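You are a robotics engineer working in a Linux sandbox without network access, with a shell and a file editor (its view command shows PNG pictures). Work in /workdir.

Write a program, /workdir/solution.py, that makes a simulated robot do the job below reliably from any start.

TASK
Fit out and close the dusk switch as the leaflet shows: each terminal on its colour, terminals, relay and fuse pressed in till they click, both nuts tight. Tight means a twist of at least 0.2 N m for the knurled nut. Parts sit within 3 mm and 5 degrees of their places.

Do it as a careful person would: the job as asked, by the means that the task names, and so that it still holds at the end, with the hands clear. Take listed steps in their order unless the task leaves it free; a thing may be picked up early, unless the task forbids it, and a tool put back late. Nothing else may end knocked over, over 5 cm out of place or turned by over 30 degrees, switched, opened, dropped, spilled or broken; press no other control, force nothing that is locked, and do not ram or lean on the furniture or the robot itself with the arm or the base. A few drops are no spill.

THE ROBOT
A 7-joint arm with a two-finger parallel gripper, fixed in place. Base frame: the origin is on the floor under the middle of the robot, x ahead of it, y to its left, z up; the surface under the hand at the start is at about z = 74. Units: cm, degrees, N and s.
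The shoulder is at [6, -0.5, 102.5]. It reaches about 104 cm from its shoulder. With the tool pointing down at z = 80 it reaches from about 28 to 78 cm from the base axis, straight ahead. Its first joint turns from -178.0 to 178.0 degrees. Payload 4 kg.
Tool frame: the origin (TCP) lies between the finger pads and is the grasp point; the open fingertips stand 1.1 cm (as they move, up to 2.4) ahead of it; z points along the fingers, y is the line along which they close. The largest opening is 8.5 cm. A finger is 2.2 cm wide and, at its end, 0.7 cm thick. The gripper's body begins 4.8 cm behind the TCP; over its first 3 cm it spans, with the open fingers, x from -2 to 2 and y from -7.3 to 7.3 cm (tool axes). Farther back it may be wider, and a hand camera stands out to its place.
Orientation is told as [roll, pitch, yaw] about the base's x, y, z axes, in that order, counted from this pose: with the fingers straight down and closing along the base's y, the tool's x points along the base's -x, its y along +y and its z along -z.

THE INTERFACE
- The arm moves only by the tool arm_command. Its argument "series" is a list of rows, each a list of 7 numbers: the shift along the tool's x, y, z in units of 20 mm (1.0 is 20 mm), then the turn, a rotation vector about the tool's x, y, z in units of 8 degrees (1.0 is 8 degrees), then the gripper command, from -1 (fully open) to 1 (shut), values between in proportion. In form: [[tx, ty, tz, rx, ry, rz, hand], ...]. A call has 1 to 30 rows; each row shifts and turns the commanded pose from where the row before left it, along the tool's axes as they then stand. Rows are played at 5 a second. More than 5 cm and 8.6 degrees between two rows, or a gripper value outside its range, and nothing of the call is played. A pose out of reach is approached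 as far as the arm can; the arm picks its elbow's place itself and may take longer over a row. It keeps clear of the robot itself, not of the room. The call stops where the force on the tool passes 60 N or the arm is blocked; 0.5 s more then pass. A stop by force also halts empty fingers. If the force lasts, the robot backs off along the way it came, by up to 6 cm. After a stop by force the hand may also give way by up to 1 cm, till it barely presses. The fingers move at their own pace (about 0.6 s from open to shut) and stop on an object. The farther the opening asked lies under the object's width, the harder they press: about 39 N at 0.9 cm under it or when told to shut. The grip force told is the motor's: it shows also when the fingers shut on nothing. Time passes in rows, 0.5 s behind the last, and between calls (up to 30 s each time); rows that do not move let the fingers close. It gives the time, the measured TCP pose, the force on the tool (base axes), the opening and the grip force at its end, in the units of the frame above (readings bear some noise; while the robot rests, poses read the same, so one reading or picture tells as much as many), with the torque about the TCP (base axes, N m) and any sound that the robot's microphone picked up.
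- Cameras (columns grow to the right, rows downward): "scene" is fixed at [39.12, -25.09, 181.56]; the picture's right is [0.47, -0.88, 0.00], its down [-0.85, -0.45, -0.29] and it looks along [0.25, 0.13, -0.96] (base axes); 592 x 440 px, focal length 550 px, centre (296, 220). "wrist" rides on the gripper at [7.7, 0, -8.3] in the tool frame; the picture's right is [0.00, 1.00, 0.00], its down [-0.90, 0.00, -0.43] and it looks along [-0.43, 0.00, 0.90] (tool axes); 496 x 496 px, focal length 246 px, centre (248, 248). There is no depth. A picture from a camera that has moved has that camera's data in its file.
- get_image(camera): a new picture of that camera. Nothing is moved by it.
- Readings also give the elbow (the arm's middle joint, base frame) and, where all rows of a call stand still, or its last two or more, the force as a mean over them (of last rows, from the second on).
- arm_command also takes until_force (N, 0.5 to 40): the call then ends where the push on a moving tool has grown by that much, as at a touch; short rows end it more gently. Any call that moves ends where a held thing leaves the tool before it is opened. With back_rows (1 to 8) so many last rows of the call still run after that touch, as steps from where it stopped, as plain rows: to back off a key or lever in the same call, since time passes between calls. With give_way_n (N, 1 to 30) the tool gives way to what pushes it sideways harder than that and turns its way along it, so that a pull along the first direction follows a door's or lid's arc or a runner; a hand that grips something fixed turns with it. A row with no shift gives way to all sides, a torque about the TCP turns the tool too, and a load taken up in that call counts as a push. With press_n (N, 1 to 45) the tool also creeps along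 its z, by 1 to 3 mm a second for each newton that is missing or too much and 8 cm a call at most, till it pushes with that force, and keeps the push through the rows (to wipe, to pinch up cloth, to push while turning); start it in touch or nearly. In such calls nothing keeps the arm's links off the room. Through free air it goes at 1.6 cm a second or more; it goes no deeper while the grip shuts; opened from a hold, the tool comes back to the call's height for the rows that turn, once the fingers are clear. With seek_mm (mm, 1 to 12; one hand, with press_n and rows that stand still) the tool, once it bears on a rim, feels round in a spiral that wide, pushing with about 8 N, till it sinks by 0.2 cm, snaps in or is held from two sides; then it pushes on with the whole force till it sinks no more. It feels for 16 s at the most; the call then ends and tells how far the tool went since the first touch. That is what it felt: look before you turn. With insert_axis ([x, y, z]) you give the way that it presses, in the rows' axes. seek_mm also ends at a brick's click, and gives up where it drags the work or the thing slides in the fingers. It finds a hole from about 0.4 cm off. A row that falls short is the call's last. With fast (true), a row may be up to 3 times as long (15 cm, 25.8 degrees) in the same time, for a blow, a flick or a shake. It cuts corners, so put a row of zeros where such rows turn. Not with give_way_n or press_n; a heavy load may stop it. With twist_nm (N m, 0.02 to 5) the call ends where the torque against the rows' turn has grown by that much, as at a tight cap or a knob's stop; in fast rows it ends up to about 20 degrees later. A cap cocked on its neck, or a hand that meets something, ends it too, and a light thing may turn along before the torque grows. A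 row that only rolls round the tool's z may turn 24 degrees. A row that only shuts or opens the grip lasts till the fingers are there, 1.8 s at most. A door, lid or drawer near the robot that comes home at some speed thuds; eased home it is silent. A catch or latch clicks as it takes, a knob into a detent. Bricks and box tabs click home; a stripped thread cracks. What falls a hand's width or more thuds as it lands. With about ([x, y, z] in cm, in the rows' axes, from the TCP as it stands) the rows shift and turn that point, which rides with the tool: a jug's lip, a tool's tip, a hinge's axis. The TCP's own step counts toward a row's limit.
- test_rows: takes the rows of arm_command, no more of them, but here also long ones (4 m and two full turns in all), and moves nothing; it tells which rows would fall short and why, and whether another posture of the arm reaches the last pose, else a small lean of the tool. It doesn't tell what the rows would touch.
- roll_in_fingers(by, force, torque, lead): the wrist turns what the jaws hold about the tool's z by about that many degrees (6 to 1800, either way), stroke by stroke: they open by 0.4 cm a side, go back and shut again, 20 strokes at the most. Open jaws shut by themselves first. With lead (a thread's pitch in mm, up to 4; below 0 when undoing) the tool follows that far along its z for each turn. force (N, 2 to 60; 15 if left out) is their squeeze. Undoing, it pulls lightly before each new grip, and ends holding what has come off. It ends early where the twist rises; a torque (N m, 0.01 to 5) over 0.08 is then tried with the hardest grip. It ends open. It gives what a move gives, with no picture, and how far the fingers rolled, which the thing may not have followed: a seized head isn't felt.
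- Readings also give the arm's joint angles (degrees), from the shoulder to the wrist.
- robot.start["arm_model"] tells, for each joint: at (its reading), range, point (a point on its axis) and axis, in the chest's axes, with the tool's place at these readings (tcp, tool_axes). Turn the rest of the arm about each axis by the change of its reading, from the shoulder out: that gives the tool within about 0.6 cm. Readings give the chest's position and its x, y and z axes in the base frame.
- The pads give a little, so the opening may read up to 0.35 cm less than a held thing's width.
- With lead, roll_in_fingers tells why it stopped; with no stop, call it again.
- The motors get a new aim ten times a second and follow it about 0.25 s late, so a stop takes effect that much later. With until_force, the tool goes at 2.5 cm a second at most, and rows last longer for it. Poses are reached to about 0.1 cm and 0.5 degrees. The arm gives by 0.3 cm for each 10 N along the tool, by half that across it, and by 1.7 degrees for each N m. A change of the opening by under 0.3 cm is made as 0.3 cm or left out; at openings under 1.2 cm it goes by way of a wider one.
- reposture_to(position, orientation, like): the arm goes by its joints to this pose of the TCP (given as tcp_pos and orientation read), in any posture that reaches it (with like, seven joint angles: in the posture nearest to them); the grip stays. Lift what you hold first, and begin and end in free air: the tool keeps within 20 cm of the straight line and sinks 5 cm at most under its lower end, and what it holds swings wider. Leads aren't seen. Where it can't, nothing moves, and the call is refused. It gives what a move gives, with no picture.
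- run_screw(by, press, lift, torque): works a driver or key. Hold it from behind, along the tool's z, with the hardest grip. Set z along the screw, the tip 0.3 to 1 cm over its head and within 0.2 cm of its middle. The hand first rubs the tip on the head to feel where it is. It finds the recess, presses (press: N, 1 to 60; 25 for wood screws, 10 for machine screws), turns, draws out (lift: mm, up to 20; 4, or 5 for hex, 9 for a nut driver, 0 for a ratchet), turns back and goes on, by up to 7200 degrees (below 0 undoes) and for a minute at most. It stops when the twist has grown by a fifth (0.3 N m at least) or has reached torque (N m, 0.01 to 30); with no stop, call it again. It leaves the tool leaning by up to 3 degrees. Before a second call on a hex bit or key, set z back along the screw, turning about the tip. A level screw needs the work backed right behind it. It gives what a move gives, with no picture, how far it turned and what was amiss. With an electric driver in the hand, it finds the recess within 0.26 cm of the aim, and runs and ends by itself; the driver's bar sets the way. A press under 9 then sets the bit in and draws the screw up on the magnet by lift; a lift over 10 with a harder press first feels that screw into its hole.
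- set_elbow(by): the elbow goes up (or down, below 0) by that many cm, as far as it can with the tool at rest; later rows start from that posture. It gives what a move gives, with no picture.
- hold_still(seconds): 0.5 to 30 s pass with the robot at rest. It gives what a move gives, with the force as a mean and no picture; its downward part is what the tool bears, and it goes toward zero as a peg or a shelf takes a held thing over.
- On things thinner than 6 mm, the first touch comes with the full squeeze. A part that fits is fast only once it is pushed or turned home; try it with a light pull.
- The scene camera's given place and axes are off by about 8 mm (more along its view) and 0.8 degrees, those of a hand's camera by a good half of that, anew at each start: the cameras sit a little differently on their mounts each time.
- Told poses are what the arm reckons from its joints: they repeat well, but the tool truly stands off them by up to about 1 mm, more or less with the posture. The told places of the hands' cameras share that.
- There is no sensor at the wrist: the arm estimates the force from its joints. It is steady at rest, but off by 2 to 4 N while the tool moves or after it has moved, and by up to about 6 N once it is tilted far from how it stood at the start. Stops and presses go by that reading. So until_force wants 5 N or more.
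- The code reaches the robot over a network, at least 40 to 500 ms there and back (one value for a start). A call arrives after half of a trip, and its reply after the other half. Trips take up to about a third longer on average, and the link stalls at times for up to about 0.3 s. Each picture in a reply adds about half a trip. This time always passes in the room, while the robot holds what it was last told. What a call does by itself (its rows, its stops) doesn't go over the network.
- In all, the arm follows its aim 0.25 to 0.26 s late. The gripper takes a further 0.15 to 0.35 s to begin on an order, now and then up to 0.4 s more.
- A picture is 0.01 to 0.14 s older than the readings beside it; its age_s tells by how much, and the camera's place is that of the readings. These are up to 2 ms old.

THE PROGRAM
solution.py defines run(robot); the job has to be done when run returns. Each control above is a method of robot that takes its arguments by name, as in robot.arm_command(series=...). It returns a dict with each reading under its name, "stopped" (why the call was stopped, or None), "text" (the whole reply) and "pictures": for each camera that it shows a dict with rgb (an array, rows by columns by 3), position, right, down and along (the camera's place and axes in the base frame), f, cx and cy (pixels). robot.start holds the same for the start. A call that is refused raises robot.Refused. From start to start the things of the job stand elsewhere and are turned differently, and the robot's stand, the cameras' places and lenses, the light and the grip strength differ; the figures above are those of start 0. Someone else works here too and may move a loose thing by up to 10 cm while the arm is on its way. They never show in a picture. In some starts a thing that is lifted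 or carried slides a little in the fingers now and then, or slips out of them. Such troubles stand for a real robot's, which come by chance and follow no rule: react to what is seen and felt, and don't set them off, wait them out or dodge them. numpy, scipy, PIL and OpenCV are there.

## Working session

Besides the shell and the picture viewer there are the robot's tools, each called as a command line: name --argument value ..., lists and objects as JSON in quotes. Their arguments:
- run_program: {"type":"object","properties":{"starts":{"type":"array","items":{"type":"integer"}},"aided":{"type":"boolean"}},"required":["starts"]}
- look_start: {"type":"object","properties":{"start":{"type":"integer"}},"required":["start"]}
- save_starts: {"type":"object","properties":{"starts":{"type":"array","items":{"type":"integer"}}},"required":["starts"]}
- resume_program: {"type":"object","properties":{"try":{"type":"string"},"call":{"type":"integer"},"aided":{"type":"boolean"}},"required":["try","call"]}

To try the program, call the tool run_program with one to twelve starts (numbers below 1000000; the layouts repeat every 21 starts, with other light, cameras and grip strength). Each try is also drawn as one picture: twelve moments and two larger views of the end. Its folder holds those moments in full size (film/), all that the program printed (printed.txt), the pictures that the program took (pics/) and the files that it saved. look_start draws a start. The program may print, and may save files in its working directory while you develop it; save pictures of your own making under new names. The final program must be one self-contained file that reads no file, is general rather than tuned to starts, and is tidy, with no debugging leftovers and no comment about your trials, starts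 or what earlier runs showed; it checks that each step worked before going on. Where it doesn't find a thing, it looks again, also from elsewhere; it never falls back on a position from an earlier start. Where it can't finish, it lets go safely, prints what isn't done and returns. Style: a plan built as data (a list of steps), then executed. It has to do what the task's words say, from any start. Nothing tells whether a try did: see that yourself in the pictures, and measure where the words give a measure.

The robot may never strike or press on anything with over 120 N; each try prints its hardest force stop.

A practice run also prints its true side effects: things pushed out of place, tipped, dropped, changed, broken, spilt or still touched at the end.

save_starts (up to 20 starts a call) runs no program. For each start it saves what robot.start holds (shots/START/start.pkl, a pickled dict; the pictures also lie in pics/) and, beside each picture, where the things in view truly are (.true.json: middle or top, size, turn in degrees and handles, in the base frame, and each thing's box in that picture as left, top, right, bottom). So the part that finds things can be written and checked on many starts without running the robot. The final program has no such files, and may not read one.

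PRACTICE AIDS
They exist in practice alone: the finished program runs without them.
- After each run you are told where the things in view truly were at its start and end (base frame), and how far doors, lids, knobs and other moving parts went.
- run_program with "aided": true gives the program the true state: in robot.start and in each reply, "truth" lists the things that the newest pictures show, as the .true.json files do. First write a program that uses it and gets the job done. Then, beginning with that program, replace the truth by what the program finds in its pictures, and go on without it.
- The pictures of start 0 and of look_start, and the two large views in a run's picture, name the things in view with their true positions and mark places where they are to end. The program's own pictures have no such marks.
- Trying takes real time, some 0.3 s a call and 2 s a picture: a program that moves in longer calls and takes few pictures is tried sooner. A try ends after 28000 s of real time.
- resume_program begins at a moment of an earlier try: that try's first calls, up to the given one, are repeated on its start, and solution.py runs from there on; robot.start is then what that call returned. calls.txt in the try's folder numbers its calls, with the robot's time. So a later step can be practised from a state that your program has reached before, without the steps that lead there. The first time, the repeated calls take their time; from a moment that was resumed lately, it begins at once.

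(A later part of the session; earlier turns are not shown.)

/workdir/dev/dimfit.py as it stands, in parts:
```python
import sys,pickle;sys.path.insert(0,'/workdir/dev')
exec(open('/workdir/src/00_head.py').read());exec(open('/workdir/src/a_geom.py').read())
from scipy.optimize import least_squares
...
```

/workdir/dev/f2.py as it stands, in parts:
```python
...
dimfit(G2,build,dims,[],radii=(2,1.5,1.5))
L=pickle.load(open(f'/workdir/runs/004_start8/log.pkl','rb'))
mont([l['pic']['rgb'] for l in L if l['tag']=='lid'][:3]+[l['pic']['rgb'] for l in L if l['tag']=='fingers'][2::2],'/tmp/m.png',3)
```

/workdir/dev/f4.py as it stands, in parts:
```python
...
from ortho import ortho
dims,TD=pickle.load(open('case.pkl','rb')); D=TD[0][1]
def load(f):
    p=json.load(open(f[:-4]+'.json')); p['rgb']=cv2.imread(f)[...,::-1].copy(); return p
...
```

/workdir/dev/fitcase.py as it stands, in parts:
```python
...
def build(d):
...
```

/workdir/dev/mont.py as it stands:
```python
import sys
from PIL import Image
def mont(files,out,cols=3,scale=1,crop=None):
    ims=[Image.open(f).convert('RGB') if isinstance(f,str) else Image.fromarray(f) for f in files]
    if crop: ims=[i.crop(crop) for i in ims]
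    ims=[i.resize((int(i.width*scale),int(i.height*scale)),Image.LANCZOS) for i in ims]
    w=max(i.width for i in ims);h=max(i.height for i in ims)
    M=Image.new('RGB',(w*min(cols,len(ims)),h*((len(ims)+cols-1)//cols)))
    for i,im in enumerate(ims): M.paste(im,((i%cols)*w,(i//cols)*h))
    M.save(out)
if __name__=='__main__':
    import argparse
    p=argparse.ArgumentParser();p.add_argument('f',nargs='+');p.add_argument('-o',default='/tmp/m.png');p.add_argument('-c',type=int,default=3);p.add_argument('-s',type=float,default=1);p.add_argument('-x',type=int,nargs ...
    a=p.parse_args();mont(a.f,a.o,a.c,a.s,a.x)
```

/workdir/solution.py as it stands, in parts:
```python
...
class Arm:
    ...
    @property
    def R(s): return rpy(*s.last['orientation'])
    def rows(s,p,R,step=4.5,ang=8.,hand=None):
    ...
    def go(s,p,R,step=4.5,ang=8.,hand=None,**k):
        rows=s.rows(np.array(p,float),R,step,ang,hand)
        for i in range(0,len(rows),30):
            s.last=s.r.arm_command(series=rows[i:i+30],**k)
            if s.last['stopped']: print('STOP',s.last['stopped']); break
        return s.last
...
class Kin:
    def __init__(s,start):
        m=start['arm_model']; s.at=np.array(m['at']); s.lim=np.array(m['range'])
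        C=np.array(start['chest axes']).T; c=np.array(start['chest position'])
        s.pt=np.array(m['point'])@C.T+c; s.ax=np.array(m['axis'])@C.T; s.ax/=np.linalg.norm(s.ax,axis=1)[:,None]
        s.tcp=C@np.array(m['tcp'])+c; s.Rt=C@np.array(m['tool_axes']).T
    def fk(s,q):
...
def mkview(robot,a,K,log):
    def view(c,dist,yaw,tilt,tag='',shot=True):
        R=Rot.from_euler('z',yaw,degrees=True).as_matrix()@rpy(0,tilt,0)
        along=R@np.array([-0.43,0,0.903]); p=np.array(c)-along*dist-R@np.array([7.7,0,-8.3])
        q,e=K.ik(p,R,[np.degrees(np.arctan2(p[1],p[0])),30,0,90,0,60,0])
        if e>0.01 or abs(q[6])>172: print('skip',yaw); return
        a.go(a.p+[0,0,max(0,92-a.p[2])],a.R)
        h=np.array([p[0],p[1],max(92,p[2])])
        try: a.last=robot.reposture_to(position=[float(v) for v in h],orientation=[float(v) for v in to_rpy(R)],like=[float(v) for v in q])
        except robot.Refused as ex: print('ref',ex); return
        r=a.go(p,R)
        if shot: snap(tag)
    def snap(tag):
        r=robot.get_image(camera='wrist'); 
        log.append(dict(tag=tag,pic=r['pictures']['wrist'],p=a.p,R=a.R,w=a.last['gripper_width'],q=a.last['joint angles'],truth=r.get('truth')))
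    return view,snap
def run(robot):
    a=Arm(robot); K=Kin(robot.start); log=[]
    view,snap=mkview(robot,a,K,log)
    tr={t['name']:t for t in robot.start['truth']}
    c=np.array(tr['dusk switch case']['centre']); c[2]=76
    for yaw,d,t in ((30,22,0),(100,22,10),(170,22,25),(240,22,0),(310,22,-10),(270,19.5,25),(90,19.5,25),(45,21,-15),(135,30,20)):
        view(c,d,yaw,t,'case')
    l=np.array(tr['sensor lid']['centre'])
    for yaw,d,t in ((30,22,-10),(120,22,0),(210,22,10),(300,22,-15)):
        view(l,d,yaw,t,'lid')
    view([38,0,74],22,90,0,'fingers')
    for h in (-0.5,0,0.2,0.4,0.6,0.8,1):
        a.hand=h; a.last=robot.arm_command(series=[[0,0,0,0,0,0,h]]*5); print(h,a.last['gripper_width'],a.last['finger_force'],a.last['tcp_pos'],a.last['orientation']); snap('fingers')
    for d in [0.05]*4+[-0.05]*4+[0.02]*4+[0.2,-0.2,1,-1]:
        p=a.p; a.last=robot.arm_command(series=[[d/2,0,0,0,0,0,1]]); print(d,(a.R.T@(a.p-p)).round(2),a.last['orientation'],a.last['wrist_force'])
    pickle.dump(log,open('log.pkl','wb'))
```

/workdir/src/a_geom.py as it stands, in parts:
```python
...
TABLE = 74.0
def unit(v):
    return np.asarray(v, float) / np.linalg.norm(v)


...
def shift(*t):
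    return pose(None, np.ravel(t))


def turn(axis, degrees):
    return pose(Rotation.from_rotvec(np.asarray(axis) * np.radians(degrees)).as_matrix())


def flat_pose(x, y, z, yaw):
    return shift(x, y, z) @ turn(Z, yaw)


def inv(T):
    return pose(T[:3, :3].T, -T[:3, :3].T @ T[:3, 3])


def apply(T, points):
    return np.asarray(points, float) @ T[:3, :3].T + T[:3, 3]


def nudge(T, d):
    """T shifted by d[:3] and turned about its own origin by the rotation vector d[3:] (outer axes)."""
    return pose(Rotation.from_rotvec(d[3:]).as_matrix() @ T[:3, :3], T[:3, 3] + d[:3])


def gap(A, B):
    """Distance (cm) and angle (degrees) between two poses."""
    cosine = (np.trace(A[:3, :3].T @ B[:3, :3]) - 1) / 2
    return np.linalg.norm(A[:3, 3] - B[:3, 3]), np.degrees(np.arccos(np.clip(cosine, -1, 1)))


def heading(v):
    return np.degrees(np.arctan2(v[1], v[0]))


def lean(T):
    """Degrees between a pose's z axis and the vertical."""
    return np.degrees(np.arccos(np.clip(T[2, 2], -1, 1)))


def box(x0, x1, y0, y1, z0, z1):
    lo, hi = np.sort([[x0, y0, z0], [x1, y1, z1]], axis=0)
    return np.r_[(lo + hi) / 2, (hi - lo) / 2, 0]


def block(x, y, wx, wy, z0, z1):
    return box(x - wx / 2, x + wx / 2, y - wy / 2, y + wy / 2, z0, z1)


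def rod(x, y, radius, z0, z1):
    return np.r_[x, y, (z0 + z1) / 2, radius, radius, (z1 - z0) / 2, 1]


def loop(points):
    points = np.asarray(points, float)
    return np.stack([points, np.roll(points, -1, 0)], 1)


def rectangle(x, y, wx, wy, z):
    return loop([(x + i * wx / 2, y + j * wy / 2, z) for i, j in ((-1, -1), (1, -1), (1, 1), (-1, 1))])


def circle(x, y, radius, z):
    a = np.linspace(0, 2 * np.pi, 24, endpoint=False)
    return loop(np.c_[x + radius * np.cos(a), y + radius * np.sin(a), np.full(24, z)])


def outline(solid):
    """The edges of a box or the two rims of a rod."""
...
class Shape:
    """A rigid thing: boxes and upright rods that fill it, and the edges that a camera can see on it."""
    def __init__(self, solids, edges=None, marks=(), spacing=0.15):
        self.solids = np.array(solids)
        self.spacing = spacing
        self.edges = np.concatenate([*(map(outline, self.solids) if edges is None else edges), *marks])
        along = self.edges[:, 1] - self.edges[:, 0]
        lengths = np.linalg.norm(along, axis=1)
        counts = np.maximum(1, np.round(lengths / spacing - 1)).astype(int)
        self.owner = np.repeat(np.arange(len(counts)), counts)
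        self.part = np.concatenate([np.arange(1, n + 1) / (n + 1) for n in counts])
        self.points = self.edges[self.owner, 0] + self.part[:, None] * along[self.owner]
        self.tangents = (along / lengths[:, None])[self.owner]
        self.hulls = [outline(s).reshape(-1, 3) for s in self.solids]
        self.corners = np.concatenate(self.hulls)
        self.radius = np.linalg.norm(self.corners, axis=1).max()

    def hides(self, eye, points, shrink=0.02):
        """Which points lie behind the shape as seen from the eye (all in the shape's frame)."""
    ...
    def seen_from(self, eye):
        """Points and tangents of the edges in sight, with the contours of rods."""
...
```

View /tmp/m.png

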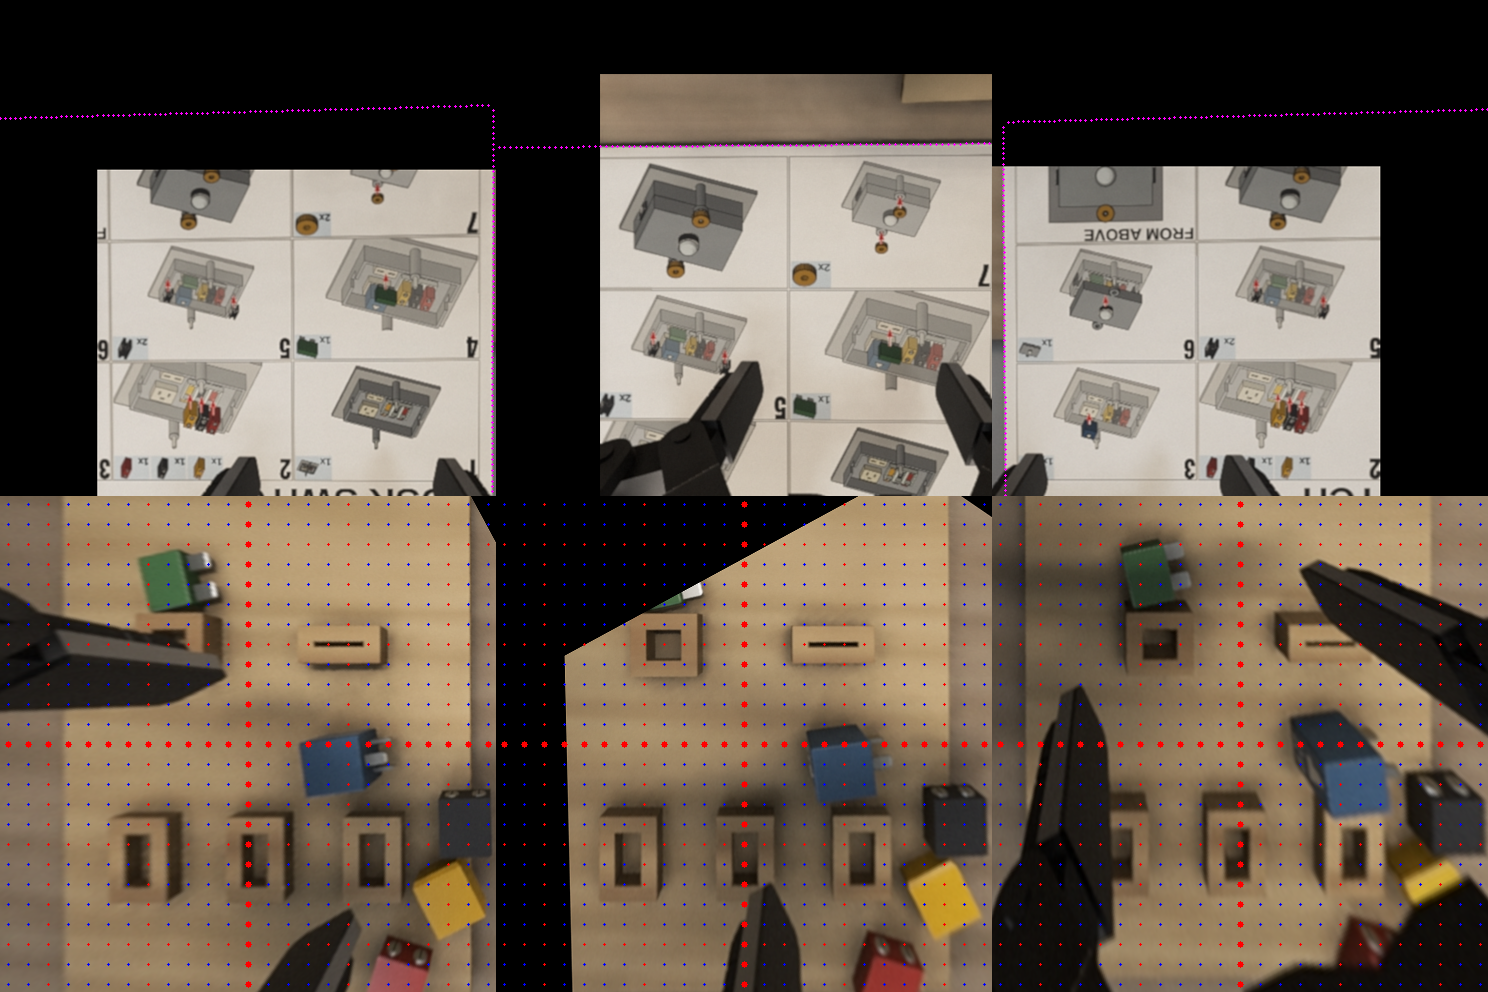

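```bash
cd /workdir; cat > src/b_shapes.py <<'EOF'
# ----------------------------------------------------------------------------- the things of the job
BAYS_X = (-0.4, -2.1, -3.8)
STUD_Y, STUD_TOP = 5.6, 8.1
FLOOR, BAY_TOP, SOCKET_TOP, NOTCH_FOOT, WALL_TOP = 1.6, 2.5, 2.8, 2.4, 4.0
RELAY_XY, FUSE_XY, NOTCH_X = (3.0, 1.5), (3.0, -2.2), 6.8
BOARD_TOP, POCKET_TOP = 0.87, 2.0
FUSE_POCKET_XY = (4.5, 5.0)


def case_shape():
    solids = [block(0, 0, 17, 13.6, 0, 0.95), block(0, 0, 14, 9, 0, FLOOR),
              block(*RELAY_XY, 3.24, 2.64, 0, SOCKET_TOP), block(*FUSE_XY, 3.24, 1.44, 0, SOCKET_TOP)]
    edges = [rectangle(0, 0, 17.03, 13.58, 0.95), rectangle(BAYS_X[1], 0, 5.24, 3.25, BAY_TOP),
             rectangle(*RELAY_XY, 3.25, 2.64, SOCKET_TOP), rectangle(*FUSE_XY, 3.24, 1.44, SOCKET_TOP),
             rectangle(RELAY_XY[0], RELAY_XY[1] + 0.6, 0.55, 0.15, SOCKET_TOP)]
    for x in BAYS_X:
        edges += [rectangle(x, 0, 1.2, 2.6, BAY_TOP), rectangle(x, 0, 1.2, 5.58, FLOOR + 0.01)]
    for s in (-1, 1):
        rim = [(-7, 4.5), (7, 4.5), (7, 0.8), (6.6, 0.8), (6.6, 4.1), (-6.6, 4.1), (-6.6, 0.8), (-7, 0.8)]
        solids += [block(0, 4.3 * s, 14, 0.4, 0, WALL_TOP), block(NOTCH_X * s, 0, 0.4, 9, 0, NOTCH_FOOT),
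                   block(NOTCH_X * s, 2.65, 0.4, 3.7, 0, WALL_TOP), block(NOTCH_X * s, -2.65, 0.4, 3.7, 0, WALL_TOP),
                   rod(0, STUD_Y * s, 0.72, 0, 5.92), rod(0, STUD_Y * s, 0.25, 5.92, STUD_TOP),
                   block(BAYS_X[1], 1.47 * s, 5.2, 0.26, 0, BAY_TOP),
                   block(BAYS_X[1] + 2.47 * s, 0, 0.26, 3.2, 0, BAY_TOP),
                   block(BAYS_X[1] + 0.85 * s, 0, 0.42, 3.2, 0, BAY_TOP)]
        edges += [loop([(x, y * s, WALL_TOP) for x, y in rim]), rectangle(NOTCH_X * s, 0, 0.4, 1.6, NOTCH_FOOT),
                  circle(0, STUD_Y * s, 0.72, 5.92),
                  rectangle(RELAY_XY[0] + 0.7 * s, RELAY_XY[1] - 0.3, 0.15, 0.55, SOCKET_TOP),
                  rectangle(FUSE_XY[0] + 0.8 * s, FUSE_XY[1], 0.85, 0.15, SOCKET_TOP)]
    return Shape(solids, edges, spacing=0.25)


def lid_shape():
    body, collar = block(0, 0, 14, 9, 0, 2.8), rod(0, 0, 1.45, 2.8, 4.4)
    ears = [rod(0, s * STUD_Y, 1.15, 1.95, 2.75) for s in (-1, 1)]
    rims = [circle(0, s * STUD_Y, r, 2.75) for s in (-1, 1) for r in (1.15, 0.34)]
    return Shape([body, collar, *ears, rod(0, 0, 0.9, 4.4, 5.4)], [outline(body), outline(collar), *rims], spacing=0.25)


def board_shape(pockets):
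    solids = [block(0, 0, 22, 28, 0, BOARD_TOP)]
    edges = [rectangle(0, 0, 22, 28, BOARD_TOP)]
    for x, y, outer, inner in pockets:
        solids.append(block(x, y, *outer, BOARD_TOP, POCKET_TOP))
        edges += [outline(solids[-1]), rectangle(x, y, *inner, POCKET_TOP)]
    return Shape(solids, edges, spacing=0.3)


def grommet_shape():
    waist = [(0.27, 0.77), (0.27, 1.2), (0.64, 1.2), (0.64, -1.2), (0.27, -1.2), (0.27, -0.77)]
    profile = waist + [(-x, -y) for x, y in waist]
    low, high = (loop([(x, y, z) for x, y in profile]) for z in (-1, 1))
    return Shape([block(0, 0, 0.54, 1.54, -1, 1), box(0.27, 0.64, -1.2, 1.2, -1, 1), box(-0.64, -0.27, -1.2, 1.2, -1, 1)],
                 [low, high, np.stack([low[:, 0], high[:, 0]], 1)])


CASE = case_shape()
LID = lid_shape()
CLOSING_BOARD = board_shape([])
ELECTRICS_BOARD = board_shape([(x, -5.7, (2.7, 4.1), (1.3, 2.7)) for x in (-5.7, 0, 5.7)] +
                              [(-4, 5, (3.3, 3.1), (1.8, 1.6)), (*FUSE_POCKET_XY, (4.1, 1.8), (2.5, 0.25))])
LEAFLET_SHEET = np.array([(-21, -9.55, 0.1), (21, -9.55, 0.1), (21, 5.7, 26.4), (-21, 5.7, 26.4)])
LEAFLET = Shape([box(-21, 21, -9.65 + 0.577 * z, 9.7, z, z + 1.5) for z in np.arange(0, 26, 1.5)],
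                [loop(LEAFLET_SHEET)], spacing=0.5)
TERMINAL = Shape([block(0, 0, 1.2, 2.6, -1.5, 1.5)])
RELAY = Shape([block(0, 0, 2.6, 2.2, -1.35, 1.35), block(0, 0.6, 0.6, 0.12, -2.45, -1.35),
               *(block(x, -0.3, 0.12, 0.6, -2.45, -1.35) for x in (-0.7, 0.7))])
FUSE = Shape([block(0, 0, 2.9, 0.9, -1.05, 1.05), *(block(x, 0, 0.8, 0.12, -2.15, -1.05) for x in (-0.8, 0.8))])
GROMMET = grommet_shape()
NUT = Shape([rod(0, 0, 1.3, -0.5, 0.5), rod(0, 0, 0.75, -1.0, -0.5)], marks=[circle(0, 0, 0.32, z) for z in (0.5, -1.0)])


def fingertip(opening):
    """How far the fingertips stand ahead of the TCP."""
    return np.sqrt(5.75 ** 2 - (opening / 2 - 0.55) ** 2) - 3.3


def finger_solids(opening):
    tip, h = fingertip(opening), opening / 2
    return [box(-wide, wide, s * (h + inner), s * (h + outer), tip - back, tip - front) for s in (-1, 1)
            for wide, inner, outer, front, back in
            ((1.1, 0, 0.72, 0, 3.75), (0.8, 0.7, 1.15, 1.3, 3.75), (1.4, 0.1, 2.6, 3.75, 5.8))]


@functools.cache
def hand_shape(opening):
    """The hand, its camera and the wrist in the tool frame; all but the fingers with some room to spare."""
    tip = fingertip(opening)
    return Shape(finger_solids(opening) + [
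        block(0, 0, 4.2, opening + 7.4, tip - 7.5, tip - 4.4), block(0, 0, 4.6, 14.8, -9.5, -4.6),
        rod(0, 0, 4.6, -14, -7.6), rod(0, 0, 5.2, -36, -14), box(4, 10.6, -2.8, 2.8, -13, -6.9),
        box(0, 8.5, -5.2, 5.2, -20, -13)], spacing=0.5)
EOF
cat > src/c_vision.py <<'EOF'
# ----------------------------------------------------------------------------- pictures and edge fitting
FLAT = (3, 3, 0, 0, 0, 0.5)
FREE = (1, 1, 1, 0.5, 0.5, 0.5)


@dataclass
class Thing:
    name: str
    shape: Shape
    pose: np.ndarray


class Camera:
    """What is learnt about the hand camera: its true seat against the told one, and its colour cast."""

    def __init__(self):
        self.seat = np.eye(4)
        self.gain = np.ones(3)


class View:
    """One picture of the hand camera."""

    def __init__(self, picture, camera, tool, opening):
        axes = np.array([picture['right'], picture['down'], picture['along']], float).T
        self.told = pose(Rotation.from_matrix(axes).as_matrix(), picture['position'])
        self.camera, self.tool = camera, tool
        self.f, self.centre = picture['f'], np.array([picture['cx'], picture['cy']]) - 0.5
        self.rgb = cv2.GaussianBlur(picture['rgb'].astype(np.float32), (0, 0), 0.6)
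        self.free = np.zeros(self.rgb.shape[:2], np.uint8)
        self.free[3:int(self.centre[1] + 0.34 * self.f), 3:-3] = 1
        for solid in finger_solids(opening):
            grown = solid + [0, 0, 0, 0.1, 0.1, 0.1, 0]
            corners = self.pixels(apply(tool, outline(grown).reshape(-1, 3)))
            cv2.fillConvexPoly(self.free, cv2.convexHull(np.round(corners).astype(np.int32)), 0)

    @property
    def pose(self):
        return self.told @ self.camera.seat

    @property
    def eye(self):
        return self.pose[:3, 3]

    def pixels(self, points):
        P = apply(inv(self.pose), points)
        return P[..., :2] / np.maximum(P[..., 2:], 0.1) * self.f + self.centre

    def shows(self, pixels):
        u, v = np.moveaxis(np.clip(np.round(pixels), 0, np.array(self.free.shape[::-1]) - 1).astype(int), -1, 0)
        return self.free[v, u] > 0

    def find_edges(self, pixels, normals, reach):
        """Offset along each normal to the most likely colour edge, and that edge's contrast."""
        steps = np.arange(-reach - 1, reach + 1.01, 0.5)
        lines = pixels[:, None] + steps[None, :, None] * normals[:, None]
        across = normals[:, None, ::-1] * [-1, 1]
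        profile = sum(sample(self.rgb, lines + k * across, cv2.INTER_CUBIC) for k in (-1, 0, 1)) / 3
        slope = np.linalg.norm(profile[:, 2:] - profile[:, :-2], axis=2)
        before, here, after = slope[:, :-2], slope[:, 1:-1], slope[:, 2:]
        merit = here * (here >= after) * (here > before) * np.exp(-1.5 * (steps[2:-2] / reach) ** 2)
        at = np.arange(len(merit)), merit.argmax(1)
        fine = 0.25 * (before[at] - after[at]) / np.minimum(before[at] - 2 * here[at] + after[at], -1e-6)
        return steps[2:-2][at[1]] + np.clip(fine, -0.5, 0.5), here[at] * (merit[at] > 0)


def sample(image, pixels, method=cv2.INTER_LINEAR):
    """Image values at pixels given as an array of rows by columns by 2."""
    return cv2.remap(image, pixels.astype(np.float32), None, method, borderMode=cv2.BORDER_REPLICATE)


def in_sight(view, points, blockers):
    seen = view.shows(view.pixels(points))
    for thing in blockers:
        back = inv(thing.pose)
        seen[seen] = ~thing.shape.hides(apply(back, view.eye), apply(back, points[seen]))
    return seen


def match_edges(shape, T, view, reach, blockers):
    """The shape's edge points in sight, their normals in the picture, offsets to picture edges and contrasts."""
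    points, tangents = shape.seen_from(apply(inv(T), view.eye))
    points, tangents = apply(T, points), tangents @ T[:3, :3].T
    pixels = view.pixels(points)
    along = view.pixels(points + 0.1 * tangents) - pixels
    length = np.linalg.norm(along, axis=1)
    keep = in_sight(view, points, blockers) & (length > 0.25 * length.max(initial=0))
    if not keep.any():
        return np.zeros((0, 3)), np.zeros((0, 2)), np.zeros(0), np.zeros(0)
    normals = along[keep, ::-1] * [-1, 1] / length[keep, None]
    return points[keep], normals, *view.find_edges(pixels[keep], normals, reach)


def edge_support(shape, T, views, blockers=()):
    """The share of the shape's edges in sight that the pictures bear out (0 to 1)."""
    matches = [match_edges(shape, T, view, 2, blockers) for view in views]
    offsets, contrasts = (np.concatenate([m[k] for m in matches]) for k in (2, 3))
    return float((np.exp(-offsets ** 2) * np.clip((contrasts - 2) / 6, 0, 1)).sum() / max(len(offsets), 30))


def fit_edges(shape, T, views, freedom, reaches=(4, 3, 2, 2, 1.5), blockers=(), axes=np.eye(3), calibrate=False):
    """Moves the pose till the shape's edges lie on those of the pictures.

    freedom is the expected error of the pose along and about the given axes (cm, radians); with calibrate the
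    camera's seat is fitted as well.
    """
    basis = np.kron(np.eye(2), axes) * freedom
    seat_basis = np.diag([1, 1, 1, 0.02, 0.02, 0.02]) * calibrate
    total = np.zeros(12)
    for reach in reaches:
        rows, offsets, weights = [], [], []
        for view in views:
            points, normals, offset, contrast = match_edges(shape, T, view, reach, blockers)
            local = apply(inv(view.pose), points)
            pull = np.c_[normals, -(normals * local[:, :2]).sum(1) / local[:, 2]] * view.f / local[:, 2:]
            outer = pull @ view.pose[:3, :3].T
            rows.append(np.c_[np.c_[outer, np.cross(points - T[:3, 3], outer)] @ basis,
                              -np.c_[pull, np.cross(local, pull)] @ seat_basis])
            offsets.append(offset)
            weights.append(np.clip((contrast - 3) / 25, 0, 1))
        J, offsets, weights = map(np.concatenate, (rows, offsets, weights))
        step = np.zeros(12)
        for scale in (reach, reach / 2, reach / 4, reach / 4):
            w = weights / (1 + ((offsets - J @ step) / scale) ** 2) / reach
            step = np.linalg.solve((J.T * w) @ J + np.eye(12), (J.T * w) @ offsets - total)
        total += step
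        T = nudge(T, basis @ step[:6])
        if calibrate:
            views[0].camera.seat = views[0].camera.seat @ nudge(np.eye(4), seat_basis @ step[6:])
    return T
EOF
cat > src/d_arm.py <<'EOF'
# ----------------------------------------------------------------------------- the arm
DOWN = turn(Y, 180)
CAMERA_IN_TOOL = shift(7.69, 0, -8.29) @ turn(Y, -25.47) @ turn(Z, 90)
WIDE_OPEN = 8.5


class Trouble(Exception):
    """A step didn't work out; it may be tried again."""


def spin(axes, angles):
    """Rotation matrices about one axis by many angles (radians)."""
    return Rotation.from_rotvec(np.multiply.outer(angles, axes)).as_matrix()


class Kinematics:
    """The arm's joints, from the model that the robot tells."""

    def __init__(self, start):
        model = start['arm_model']
        chest = pose(np.array(start['chest axes']).T, start['chest position'])
        self.zero = np.array(model['at'])
        self.limits = np.array(model['range'])
        self.points = apply(chest, model['point'])
        self.axes = np.array([unit(chest[:3, :3] @ axis) for axis in model['axis']])
        self.tool = chest @ pose(Rotation.from_matrix(np.array(model['tool_axes']).T).as_matrix(), model['tcp'])
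        self.shoulder = np.r_[self.points[0, :2], self.points[1, 2]]
        self.upper, self.fore, self.hand = 42.08, 31.43, 30.95

    def forward(self, q):
        """Tool poses, joint points and joint axes for rows of joint angles."""
        T = np.tile(np.eye(4), (len(q), 1, 1))
        points, axes = [], []
        for point, axis, angles in zip(self.points, self.axes, np.radians(q - self.zero).T):
            points.append(T[:, :3, :3] @ point + T[:, :3, 3])
            axes.append(T[:, :3, :3] @ axis)
            step = np.tile(np.eye(4), (len(q), 1, 1))
            step[:, :3, :3] = spin(axis, angles)
            step[:, :3, 3] = point - step[:, :3, :3] @ point
            T = T @ step
        return T @ self.tool, np.stack(points, 1), np.stack(axes, 1)

    def postures(self, T):
        """Elbow-up postures for a tool pose, one for each swing of the elbow, and how awkward each is."""
        swing = np.radians(np.arange(-60, 61, 10))
        span = T[:3, 3] - self.hand * T[:3, 2] - self.shoulder
        far = np.linalg.norm(span)
        bend = (far ** 2 - self.upper ** 2 - self.fore ** 2) / (2 * self.upper * self.fore)
        if not -0.75 < bend < np.cos(np.radians(16)):
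            return np.zeros((len(swing), 7)), np.full(len(swing), np.inf)
        ahead = span / far
        up = unit(Z - ahead[2] * ahead)
        along = (self.upper ** 2 - self.fore ** 2 + far ** 2) / (2 * far)
        elbow = ahead * along + np.sqrt(self.upper ** 2 - along ** 2) * (
            np.outer(np.cos(swing), up) + np.outer(np.sin(swing), np.cross(ahead, up)))
        R, q = np.tile(np.eye(3), (len(swing), 1, 1)), []
        for sense, link in ((1, elbow), (-1, span - elbow), (-1, T[:3, 2])):
            d = np.einsum('nji,nj->ni', R, np.broadcast_to(link, elbow.shape))
            about, off = np.arctan2(d[:, 1], d[:, 0]), np.arctan2(np.hypot(d[:, 0], d[:, 1]), d[:, 2])
            R = R @ spin(Z, about) @ spin(Y, off)
            q += [sense * about, off]
        d = R.transpose(0, 2, 1) @ T[:3, 0]
        q = np.degrees(np.stack(q + [-np.arctan2(-d[:, 1], -d[:, 0])], 1))
        room = np.minimum(q - self.limits[:, 0], self.limits[:, 1] - q).min(1)
        cost = swing ** 2 + np.exp((12 - room) / 6) + np.exp((18 - q[:, 5]) / 6) + np.exp((bend - 0.95) / 0.04)
        cost += 0.5 * np.radians(q[:, 2]) ** 2 + 0.2 * np.radians(q[:, 4]) ** 2
        return q, np.where((room > 7) & (self.shoulder[2] + elbow[:, 2] > TABLE + 25), cost, np.inf)

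    def effort(self, *poses):
        """How awkward it is to pass these poses in one posture; infinite where that can't be done."""
        return self.passage(poses)[1].min()

    def passage(self, poses):
        q, cost = self.postures(poses[0])
        for T in poses[1:]:
            other, other_cost = self.postures(T)
            cost = np.where(np.abs(other - q).max(1) < 75, np.maximum(cost, other_cost), np.inf)
        return q, cost

    def exact(self, q, T):
        """The joint angles near q that put the tool at T."""
        for _ in range(5):
            (now,), (points,), (axes,) = self.forward(q[None])
            error = np.r_[(T[:3, 3] - now[:3, 3]) / 30, Rotation.from_matrix(T[:3, :3] @ now[:3, :3].T).as_rotvec()]
            J = np.r_[np.cross(axes, now[:3, 3] - points).T / 30, axes.T]
            q = q + np.degrees(J.T @ np.linalg.solve(J @ J.T + 1e-4 * np.eye(6), error))
        return q


class World:
    """Where the things stand, as far as they have been seen."""

    def __init__(self):
        self.things = {}

    def put(self, name, shape, T):
        self.things[name] = Thing(name, shape, T)

    def others(self, *names):
        return [thing for name, thing in self.things.items() if name not in names]

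    def clearance(self, shape, T, ignore=(), enough=3.0):
        """The least distance of a shape from the table and the things, counted up to enough."""
        points, back = apply(T, np.r_[shape.points, shape.corners]), inv(T)
        least = min(enough, points[:, 2].min() - TABLE)
        for thing in self.others(*ignore):
            if least < 0:
                break
            local = apply(inv(thing.pose), points)
            near = ((local > thing.shape.low - least) & (local < thing.shape.high + least)).all(1)
            least = thing.shape.distance(local[near]).min(initial=least)
            local = apply(back @ thing.pose, thing.shape.corners)
            near = ((local > shape.low - least) & (local < shape.high + least)).all(1)
            least = shape.distance(local[near]).min(initial=least)
        return least


class Arm:
    """Moves the tool and keeps the newest readings."""

    def __init__(self, robot, world):
        self.robot, self.world = robot, world
        self.kinematics = Kinematics(robot.start)
        self.camera = Camera()
        self.reading = robot.start
        self.asked = WIDE_OPEN
        self.load = None

    @property
    def tool(self):
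        R = Rotation.from_euler('xyz', self.reading['orientation'], degrees=True).as_matrix()
        return pose(R, self.reading['tcp_pos']) @ DOWN

    @property
    def opening(self):
        return self.reading['gripper_width']

    @property
    def force(self):
        return np.array(self.reading['wrist_force'])

    @property
    def joints(self):
        return np.array(self.reading['joint angles'])

    def call(self, control, **arguments):
        try:
            self.reading = getattr(self.robot, control)(**arguments)
        except self.robot.Refused as refusal:
            raise Trouble(f'{control} was refused: {refusal}') from refusal
        return self.reading

    def play(self, rows, **options):
        """Plays rows of six numbers (cm and degrees in the tool's axes) with the present grip."""
        grip = float(np.clip(1 - 2 * self.asked / WIDE_OPEN, -1, 1))
        series = [[float(v) for v in np.asarray(row) / (2, 2, 2, 8, 8, 8)] + [grip] for row in rows]
        return self.call('arm_command', series=series, **options)

    def rest(self, rows=2, **options):
        return self.play(np.zeros((rows, 6)), **options)

    def grip(self, opening):
        self.asked = float(np.clip(opening, 0, WIDE_OPEN))
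        return self.rest(4)

    def line(self, T, step=2.5, **options):
        """Goes straight to a pose by steps of at most that many cm; tells whether it went without a stop."""
        now = self.tool
        distance, angle = gap(now, T)
        count = int(np.clip(np.ceil(max(distance / step, angle / 5)), 1, 30))
        twist = Rotation.from_matrix(now[:3, :3].T @ T[:3, :3]).as_rotvec() / count
        stride = now[:3, :3].T @ (T[:3, 3] - now[:3, 3]) / count
        rows = [np.r_[Rotation.from_rotvec(-k * twist).apply(stride), np.degrees(twist)] for k in range(count)]
        return not self.play(rows, **options)['stopped']

    def settle(self, T, tolerance=0.06, step=2.5):
        """Goes straight to a pose in free air and corrects what the joints' friction leaves over."""
        for _ in range(4):
            if not self.line(T, step):
                raise Trouble(f"the arm stopped on its way: {self.reading['stopped']}")
            distance, angle = gap(self.tool, T)
            if distance < tolerance and angle < 0.5:
                break
        if distance > 0.3 or angle > 1.5:
            raise Trouble('the arm fell short of a pose')

    def clearance(self, T, opening=None, ignore=(), enough=3.0):
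        """The room around the hand, and around what it holds, at a tool pose."""
        hand = hand_shape(round(self.opening if opening is None else opening, 1))
        room = self.world.clearance(hand, T, ignore, enough)
        if self.load:
            room = self.world.clearance(self.load.shape, T @ self.load.pose, ignore, room)
        return room

    def sweep_is_clear(self, q0, q1):
        """Whether the even turn of all joints from one posture to another passes through free air."""
        count = int(np.abs(q1 - q0).max() / 6) + 4
        tools = self.kinematics.forward(np.linspace(q0, q1, count))[0]
        path = tools[:, :3, 3]
        if np.linalg.norm(path - np.linspace(path[0], path[-1], count), axis=1).max() > 16:
            return False
        if path[:, 2].min() < min(path[0, 2], path[-1, 2]) - 4:
            return False
        room = min(2.5, 0.8 * self.clearance(tools[0]), 0.8 * self.clearance(tools[-1]))
        return room > 0.4 and all(self.clearance(T, enough=room) >= room for T in tools[1:-1])

    def routes(self, q):
        """Chains of postures from the present one to q, the shortest first."""
        ends = []
        for posture in (self.joints, q):
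            T = self.kinematics.forward(posture[None])[0][0]
            raised = [shift(0, 0, up) @ shift(-inward * unit(T[:3, 3] * (1, 1, 0))) @ T
                      for up, inward in ((7, 2), (14, 8))]
            ends.append([[]] + [[self.kinematics.exact(posture, R)] for R in raised if self.kinematics.effort(R) < np.inf])
        homes = [np.array([np.clip((self.joints[0] + q[0]) / 2, -30, 30), 15, 0, 88, 0, 77, roll])
                 for roll in ((self.joints[6] + q[6]) / 2, 0)]
        for middle in ([], homes[:1], homes[1:]):
            for first, last in itertools.product(*ends):
                yield first + middle + last + [q]

    def travel(self, T, *onward):
        """Goes through free air to T, in a posture that also suits the poses that are to follow."""
        postures, costs = self.kinematics.passage((T, *onward))
        costs = costs + np.abs(postures - self.joints).max(1) / 400
        for k in np.argsort(costs)[:min(3, np.isfinite(costs).sum())]:
            for route in self.routes(self.kinematics.exact(postures[k], T)):
                if all(self.sweep_is_clear(a, b) for a, b in zip([self.joints] + route, route)):
                    for q in route:
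                        self.reposture(q)
                    return
        raise Trouble('no free way for the arm')

    def reposture(self, q):
        T = self.kinematics.forward(q[None])[0][0]
        angles = Rotation.from_matrix((T @ DOWN)[:3, :3]).as_euler('xyz', degrees=True)
        self.call('reposture_to', position=T[:3, 3].tolist(), orientation=angles.tolist(), like=q.tolist())
        if gap(self.tool, T)[0] > 1.5:
            raise Trouble(f"the arm didn't arrive: {self.reading['stopped']}")

    def picture(self):
        self.rest(1)
        picture = self.robot.get_image(camera='wrist')['pictures']['wrist']
        return View(picture, self.camera, self.tool, self.opening)

    def view_poses(self, point, bearing, slant, distance, rolls):
        """Tool poses from which the camera sees a point, slanted from the vertical towards a bearing."""
        towards = apply(turn(Z, bearing) @ turn(Y, slant), Z)
        eye = shift(point + distance * towards) @ turn(apply(turn(Z, bearing), Y), slant)
        for roll, (pitch, side) in itertools.product(rolls, ((4, 0), (20, 0), (16, 22), (16, -22))):
            yield eye @ turn(Z, roll) @ DOWN @ turn(Z, 90) @ turn(X, -pitch) @ turn(Y, side) @ inv(CAMERA_IN_TOOL)

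    def look(self, point, bearing, slant, distance, rolls=range(0, 360, 20)):
        """A picture of a point from about that side, or None where the arm can't get there."""
        for slant, distance in ((slant, distance), (slant, distance + 3), (0.6 * slant, distance + 5)):
            options = []
            for T in self.view_poses(np.asarray(point, float), bearing, slant, distance, rolls):
                cost = self.kinematics.effort(T) + gap(self.tool, T)[1] / 60 + (lean(T @ DOWN) / 30) ** 2
                options += [(cost, T)] if cost < np.inf else []
            for _, T in sorted(options, key=lambda option: option[0])[:25]:
                if self.clearance(T) > 2:
                    with contextlib.suppress(Trouble):
                        self.travel(T)
                        return self.picture()
        return None
EOF
cat > src/00_head.py <<'EOF'
"""Fits out and closes the dusk switch: terminals, relay, fuse, grommets, lid and nuts, in the leaflet's order."""
import contextlib
import functools
import itertools
from dataclasses import dataclass

import cv2
import numpy as np
from scipy import ndimage
from scipy.spatial.transform import Rotation
EOF
python3 - <<'EOF'
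import re
p='/workdir/src/a_geom.py'; s=open(p).read()
s=s.replace("""        self.hulls = [outline(s).reshape(-1, 3) for s in self.solids]
        self.corners = np.concatenate(self.hulls)
        self.radius = np.linalg.norm(self.corners, axis=1).max()
""","""        self.corners = np.unique(np.concatenate([outline(s)[:, 0] for s in self.solids]), axis=0)
        self.low, self.high = self.corners.min(0), self.corners.max(0)
""")
open(p,'w').write(s)
EOF
cat > dev/build.py <<'EOF'
import glob,sys
def source(extra=()):
    return '\n\n'.join(open(f).read() for f in sorted(glob.glob('/workdir/src/*.py'))+list(extra))
if __name__=='__main__':
    open('/workdir/solution.py','w').write(source(sys.argv[1:]))
EOF
cat > dev/env.py <<'EOF'
import sys,pickle,glob,json,time,os; sys.path.insert(0,'/workdir/dev')
import build; open('/tmp/sol_dev.py','w').write(build.source()); sys.path.insert(0,'/tmp')
sys.dont_write_bytecode=True
from sol_dev import *
import sol_dev as S
from mont import mont
np.set_printoptions(precision=2,suppress=True,linewidth=170)
def draw(view,items,s=3,half=60,centre=None):
    c=view.pixels(items[0][1][:3,3] if centre is None else np.array(centre,float))
    A=np.array([[s,0,(half-c[0])*s],[0,s,(half-c[1])*s]])
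    im=cv2.warpAffine(np.clip(view.rgb*(0.75+0.25*view.free[...,None]),0,255).astype('u1'),A,(int(2*half*s),int(2*half*s)),flags=cv2.INTER_CUBIC)
    for sh,T in items:
        P,_=sh.seen_from(apply(inv(T),view.eye))
        for u in view.pixels(apply(T,P))@A[:,:2].T+A[:,2]:
            cv2.circle(im,tuple(np.round(np.clip(u,-1e4,1e4)).astype(int)),0 if s<4 else 1,(255,0,255),-1)
    return im
EOF
cd dev; python3 - <<'EOF'
from env import *
st=pickle.load(open('/workdir/shots/0/start.pkl','rb'))
class R: start=st
a=Arm(R,World()); K=a.kinematics
q,c=K.postures(a.tool); print(st['joint angles']); print(np.c_[q,c][3:10])
print(K.exact(q[5],a.tool), gap(K.forward(K.exact(q[5],a.tool)[None])[0][0],a.tool))
v=View(st['pictures']['wrist'],a.camera,a.tool,8.5); print(gap(v.told,a.tool@CAMERA_IN_TOOL))
for T in list(a.view_poses(np.array([60,0,75.]),90,30,18,[0])): v.told=T@CAMERA_IN_TOOL; print(v.eye,v.pixels(np.array([60,0,75.])),T[:3,3],T[:3,0],lean(T@DOWN))
dims,TD=pickle.load(open('case.pkl','rb')); cam=Camera(); cam.seat=TD[1][1]
L=pickle.load(open('/workdir/runs/004_start8/log.pkl','rb'))
V=[View(l['pic'],cam,pose(l['R'],l['p']),l['w']) for l in L]
ims=[]
for i in (13,17,19):
    v=V[i]; sh=Shape(finger_solids(L[i]['w']),spacing=.1); ims.append(draw(v,[(sh,v.tool)],2,130))
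mont(ims,'/tmp/m.png')
cam.seat=np.eye(4); t=time.time(); T=fit_edges(CASE,flat_pose(63.5,0,74,159),V[:9],(3,3,.1,0,0,.5),(10,8,6,4,3,2,2,1.5),calibrate=True); print(time.time()-t,T[:3,3],heading(T[:3,0]),cam.seat[:3,3],edge_support(CASE,T,V[:9]))
EOF
```

```text
[-2.2, 13.0, 26.0, 87.2, -5.8, 81.2, -151.5]
[[  24.71   23.46   69.5    86.44  -21.97   85.29 -134.89    1.08]
 [  17.04   18.34   54.17   86.44  -14.9    82.83 -142.29    0.61]
 [   1.89   14.36   31.47   86.44   -7.53   81.32 -149.98    0.3 ]
 [ -22.08   12.75    0.     86.44   -0.     80.81 -157.82    0.42]
 [ -46.05   14.36  -31.47   86.44    7.53   81.32 -165.67    1.74]
 [ -61.19   18.34  -54.17   86.44   14.9    82.83 -173.36     inf]
 [ -68.86   23.46  -69.5    86.44   21.97   85.29  179.24     inf]]
[   2.05   13.4    31.56   87.28   -7.05   81.31 -150.05] (np.float64(5.709267256288867e-14), np.float64(0.0))
(np.float64(0.0402177861533662), np.float64(0.11685975203964466))
[60.    9.   90.59] [247.5  230.26] [64.12  3.74 81.47] [-0.93  0.18  0.32] 36.29970508575549
[60.    9.   90.59] [247.5  157.78] [66.86  4.51 82.81] [-1.    0.05  0.08] 30.44887001925274
[60.    9.   90.59] [147.91 171.27] [66.    8.16 81.04] [-0.98 -0.07  0.2 ] 14.397008681383479
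[60.    9.   90.59] [347.09 171.27] [66.    1.16 85.09] [-0.98  0.21  0.04] 50.92055567036077
0.5915079116821289 [63.24  0.18 73.96] 158.2113313956248 [-0.47  0.19  0.43] 0.8905923814421349
```

View /tmp/m.png

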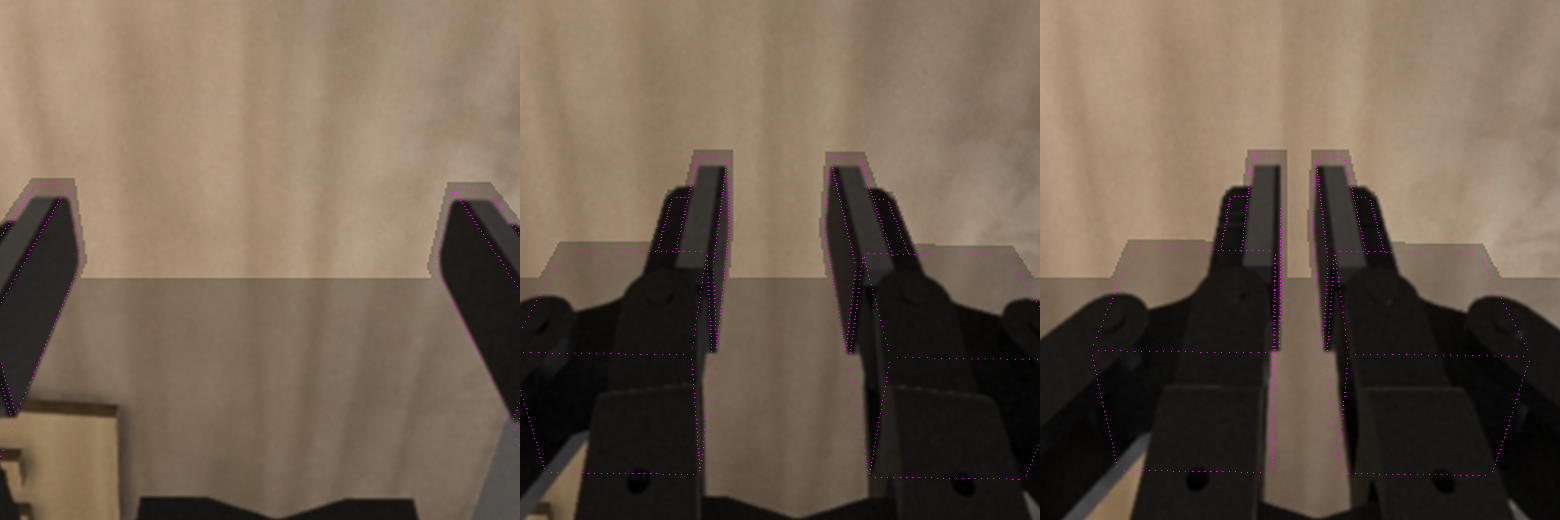

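```bash
cd /workdir; df -h . | tail -1; sed -i 's/(0.8, 0.7, 1.15, 1.3, 3.75)/(0.8, 0.7, 1.35, 0.9, 3.75)/' src/b_shapes.py
python3 - <<'EOF'
p='/workdir/src/d_arm.py'; s=open(p).read()
s=s.replace("""        for roll, (pitch, side) in itertools.product(rolls, ((4, 0), (20, 0), (16, 22), (16, -22))):
""","""        aims = ((4, 0), (20, 0), (16, 22), (16, -22)) if distance < 30 else ((20, 0),)
        for roll, (pitch, side) in itertools.product(rolls, aims):
""").replace("@ turn(Z, 90) @ turn(X, -pitch)","@ turn(Z, 90) @ turn(X, -pitch)")
open(p,'w').write(s)
EOF
cat > dev/x_collect.py <<'EOF'
import pickle,time
def run(robot):
    w=World(); a=Arm(robot,w); log=[]; tr={}
    def note(t):
        for x in t or []:
            tr[(x['name'],*np.round(np.array(x['centre'])))]=x
    note(robot.start['truth'])
    def look(tag,*args):
        t0=time.process_time(); v=a.look(*args)
        if v is None: print('none',tag,args[1]); return
        log.append(dict(tag=tag,tool=v.tool,opening=a.opening,q=a.joints,cpu=time.process_time()-t0)); note(a.rest(1).get('truth'))
    by=lambda n:[x for x in tr.values() if x['name']==n]
    a.reposture(np.array([np.clip(heading(a.tool[:3,3]),-30,30),15,0,88,0,77,90. if a.joints[6]>0 else -90.]))
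    look('over',(66,-12,74),180,28,46,(-20,0,20,160,180,200))
    c=by('dusk switch case')[0]; C=np.array([*c['centre'][:2],74])
    look('over',C+(16,0,0),180,42,46,(-20,0,20,160,180,200))
    w.put('case',CASE,flat_pose(*C,c['yaw']))
    note(robot.get_image(camera='scene').get('truth'))
    l=by('dusk switch leaflet')
    w.put('leaflet',LEAFLET,flat_pose(*l[0]['centre'][:2],74,l[0]['yaw']) if l else flat_pose(C[0]+23,C[1],74,-90))
    for x in by('sensor lid'): w.put('lid',LID,flat_pose(*x['centre'][:2],74.9,x['yaw']))
    for b,s,d,r in((180,30,22,300),(90,22,21,40),(0,10,21,130),(270,22,24,220)):
        look('case',C+(0,0,2),b,s,d,(r-20,r,r+20))
    for side in(1,-1):
        for b,r in((200,(80,90,100)),(160,(260,270,280))):
            look('survey',C+(2,25*side,0),b,14,36,r)
    for x in list(tr.values()):
        if x['name'] in('dusk switch case','closing board','dusk switch leaflet'): continue
        big=x['size'][0]>10
        for b in(180,90,0,270)[:2 if big else 4]:
            look((x['name'],*x['centre']),x['centre'],b+(0 if not big else 30),30,24 if big else 17)
    pickle.dump((log,list(tr.values())),open('log.pkl','wb'))
    print(len(log),'cpu',round(sum(l['cpu'] for l in log)),bool(l))
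EOF
python3 dev/build.py dev/x_collect.py
```

```text
/dev/vda        252G  1.5G   80G   2% /
```

run_program --starts '[0,5]' --aided true

```text
start 0: the program ran to its end; ended at 350 s after 205 calls; force stops 0; side effects: none; picture: runs/005_start0/film.png
truly, at the start (base frame, cm): dusk switch case middle [59.5, -12.5, 78.0], turned -118.0 degrees; slide-in grommet middle [62.0, -26.2, 75.2], turned -175.0 degrees; slide-in grommet middle [72.8, -29.3, 75.9], turned -15.0 degrees; sensor lid middle [72.8, -45.7, 77.6], turned 102.0 degrees; rail terminal middle [63.9, 22.9, 75.2], turned 89.0 degrees; rail terminal middle [73.4, 11.9, 75.5], turned -27.0 degrees; rail terminal middle [72.1, 7.4, 75.5], turned 88.0 degrees; plug-in relay middle [64.3, 17.7, 76.0], turned 46.0 degrees; plug-in fuse middle [58.7, 12.3, 76.5], turned -91.0 degrees; knurled nut middle [49.1, -28.7, 75.1], turned -100.0 degrees; knurled nut middle [58.5, -33.9, 75.6], turned 85.0 degrees
truly, at the end (base frame, cm): dusk switch case middle [59.5, -12.5, 78.0], turned -118.0 degrees; slide-in grommet middle [62.0, -26.2, 75.2], turned -175.0 degrees; slide-in grommet middle [72.8, -29.3, 75.9], turned -15.0 degrees; sensor lid middle [72.8, -45.7, 77.6], turned 102.0 degrees; rail terminal middle [63.9, 22.9, 75.2], turned 89.0 degrees; rail terminal middle [73.4, 11.9, 75.5], turned -27.0 degrees; rail terminal middle [72.1, 7.4, 75.5], turned 88.0 degrees; plug-in relay middle [64.3, 17.7, 76.0], turned 46.0 degrees; plug-in fuse middle [58.7, 12.3, 76.5], turned -91.0 degrees; knurled nut middle [49.1, -28.7, 75.1], turned -100.0 degrees; knurled nut middle [58.5, -33.9, 75.6], turned 85.0 degrees; electrics board middle [63.5, 11.1, 75.0],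 turned -91.0 degrees
50 cpu 3 True

start 5: the program ran to its end; ended at 350 s after 198 calls; force stops 0; side effects: none; picture: runs/005_start5/film.png
truly, at the start (base frame, cm): dusk switch case middle [61.9, -4.7, 78.0], turned -148.0 degrees; slide-in grommet middle [69.9, -22.2, 75.9], turned -146.0 degrees; slide-in grommet middle [55.9, -26.5, 75.9], turned 93.0 degrees; sensor lid middle [80.1, -34.0, 77.6], turned 86.0 degrees; rail terminal middle [66.2, 11.6, 75.3], turned -70.0 degrees; rail terminal middle [78.7, 31.5, 75.5], turned 18.0 degrees; rail terminal middle [61.3, 19.0, 75.5], turned 23.0 degrees; plug-in relay middle [79.6, 13.9, 75.3], turned -86.0 degrees; plug-in fuse middle [64.9, 24.4, 75.3], turned 94.0 degrees; knurled nut middle [59.7, -40.8, 75.2], turned -165.0 degrees; knurled nut middle [54.2, -32.7, 75.1], turned -56.0 degrees; electrics board middle [66.7, 24.2, 75.0], turned -70.0 degrees
truly, at the end (base frame, cm): dusk switch case middle [61.9, -4.7, 78.0], turned -148.0 degrees; slide-in grommet middle [69.9, -22.2, 75.9], turned -146.0 degrees; slide-in grommet middle [55.9, -26.5, 75.9], turned 93.0 degrees; sensor lid middle [80.1, -34.0, 77.6], turned 86.0 degrees; rail terminal middle [66.2, 11.6, 75.3], turned -70.0 degrees; rail terminal middle [78.7, 31.5, 75.5], turned 18.0 degrees; rail terminal middle [61.3, 19.0, 75.5], turned 23.0 degrees; plug-in relay middle [79.6, 13.9, 75.3], turned -86.0 degrees; plug-in fuse middle [64.9, 24.4, 75.3], turned 94.0 degrees; knurled nut middle [59.7, -40.8, 75.2], turned -165.0 degrees; knurled nut middle [54.2, -32.7, 75.1], turned -56.0 degrees; electrics board middle [66.7, 24.2, 75.0], turned -70.0 degrees; dusk switch leaflet middle [95.0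, -4.0, 87.3], turned -90.0 degrees
none ('rail terminal', 78.7, 31.5, 75.5) 0
none ('plug-in relay', 79.6, 13.9, 75.3) 0
48 cpu 3 True
```

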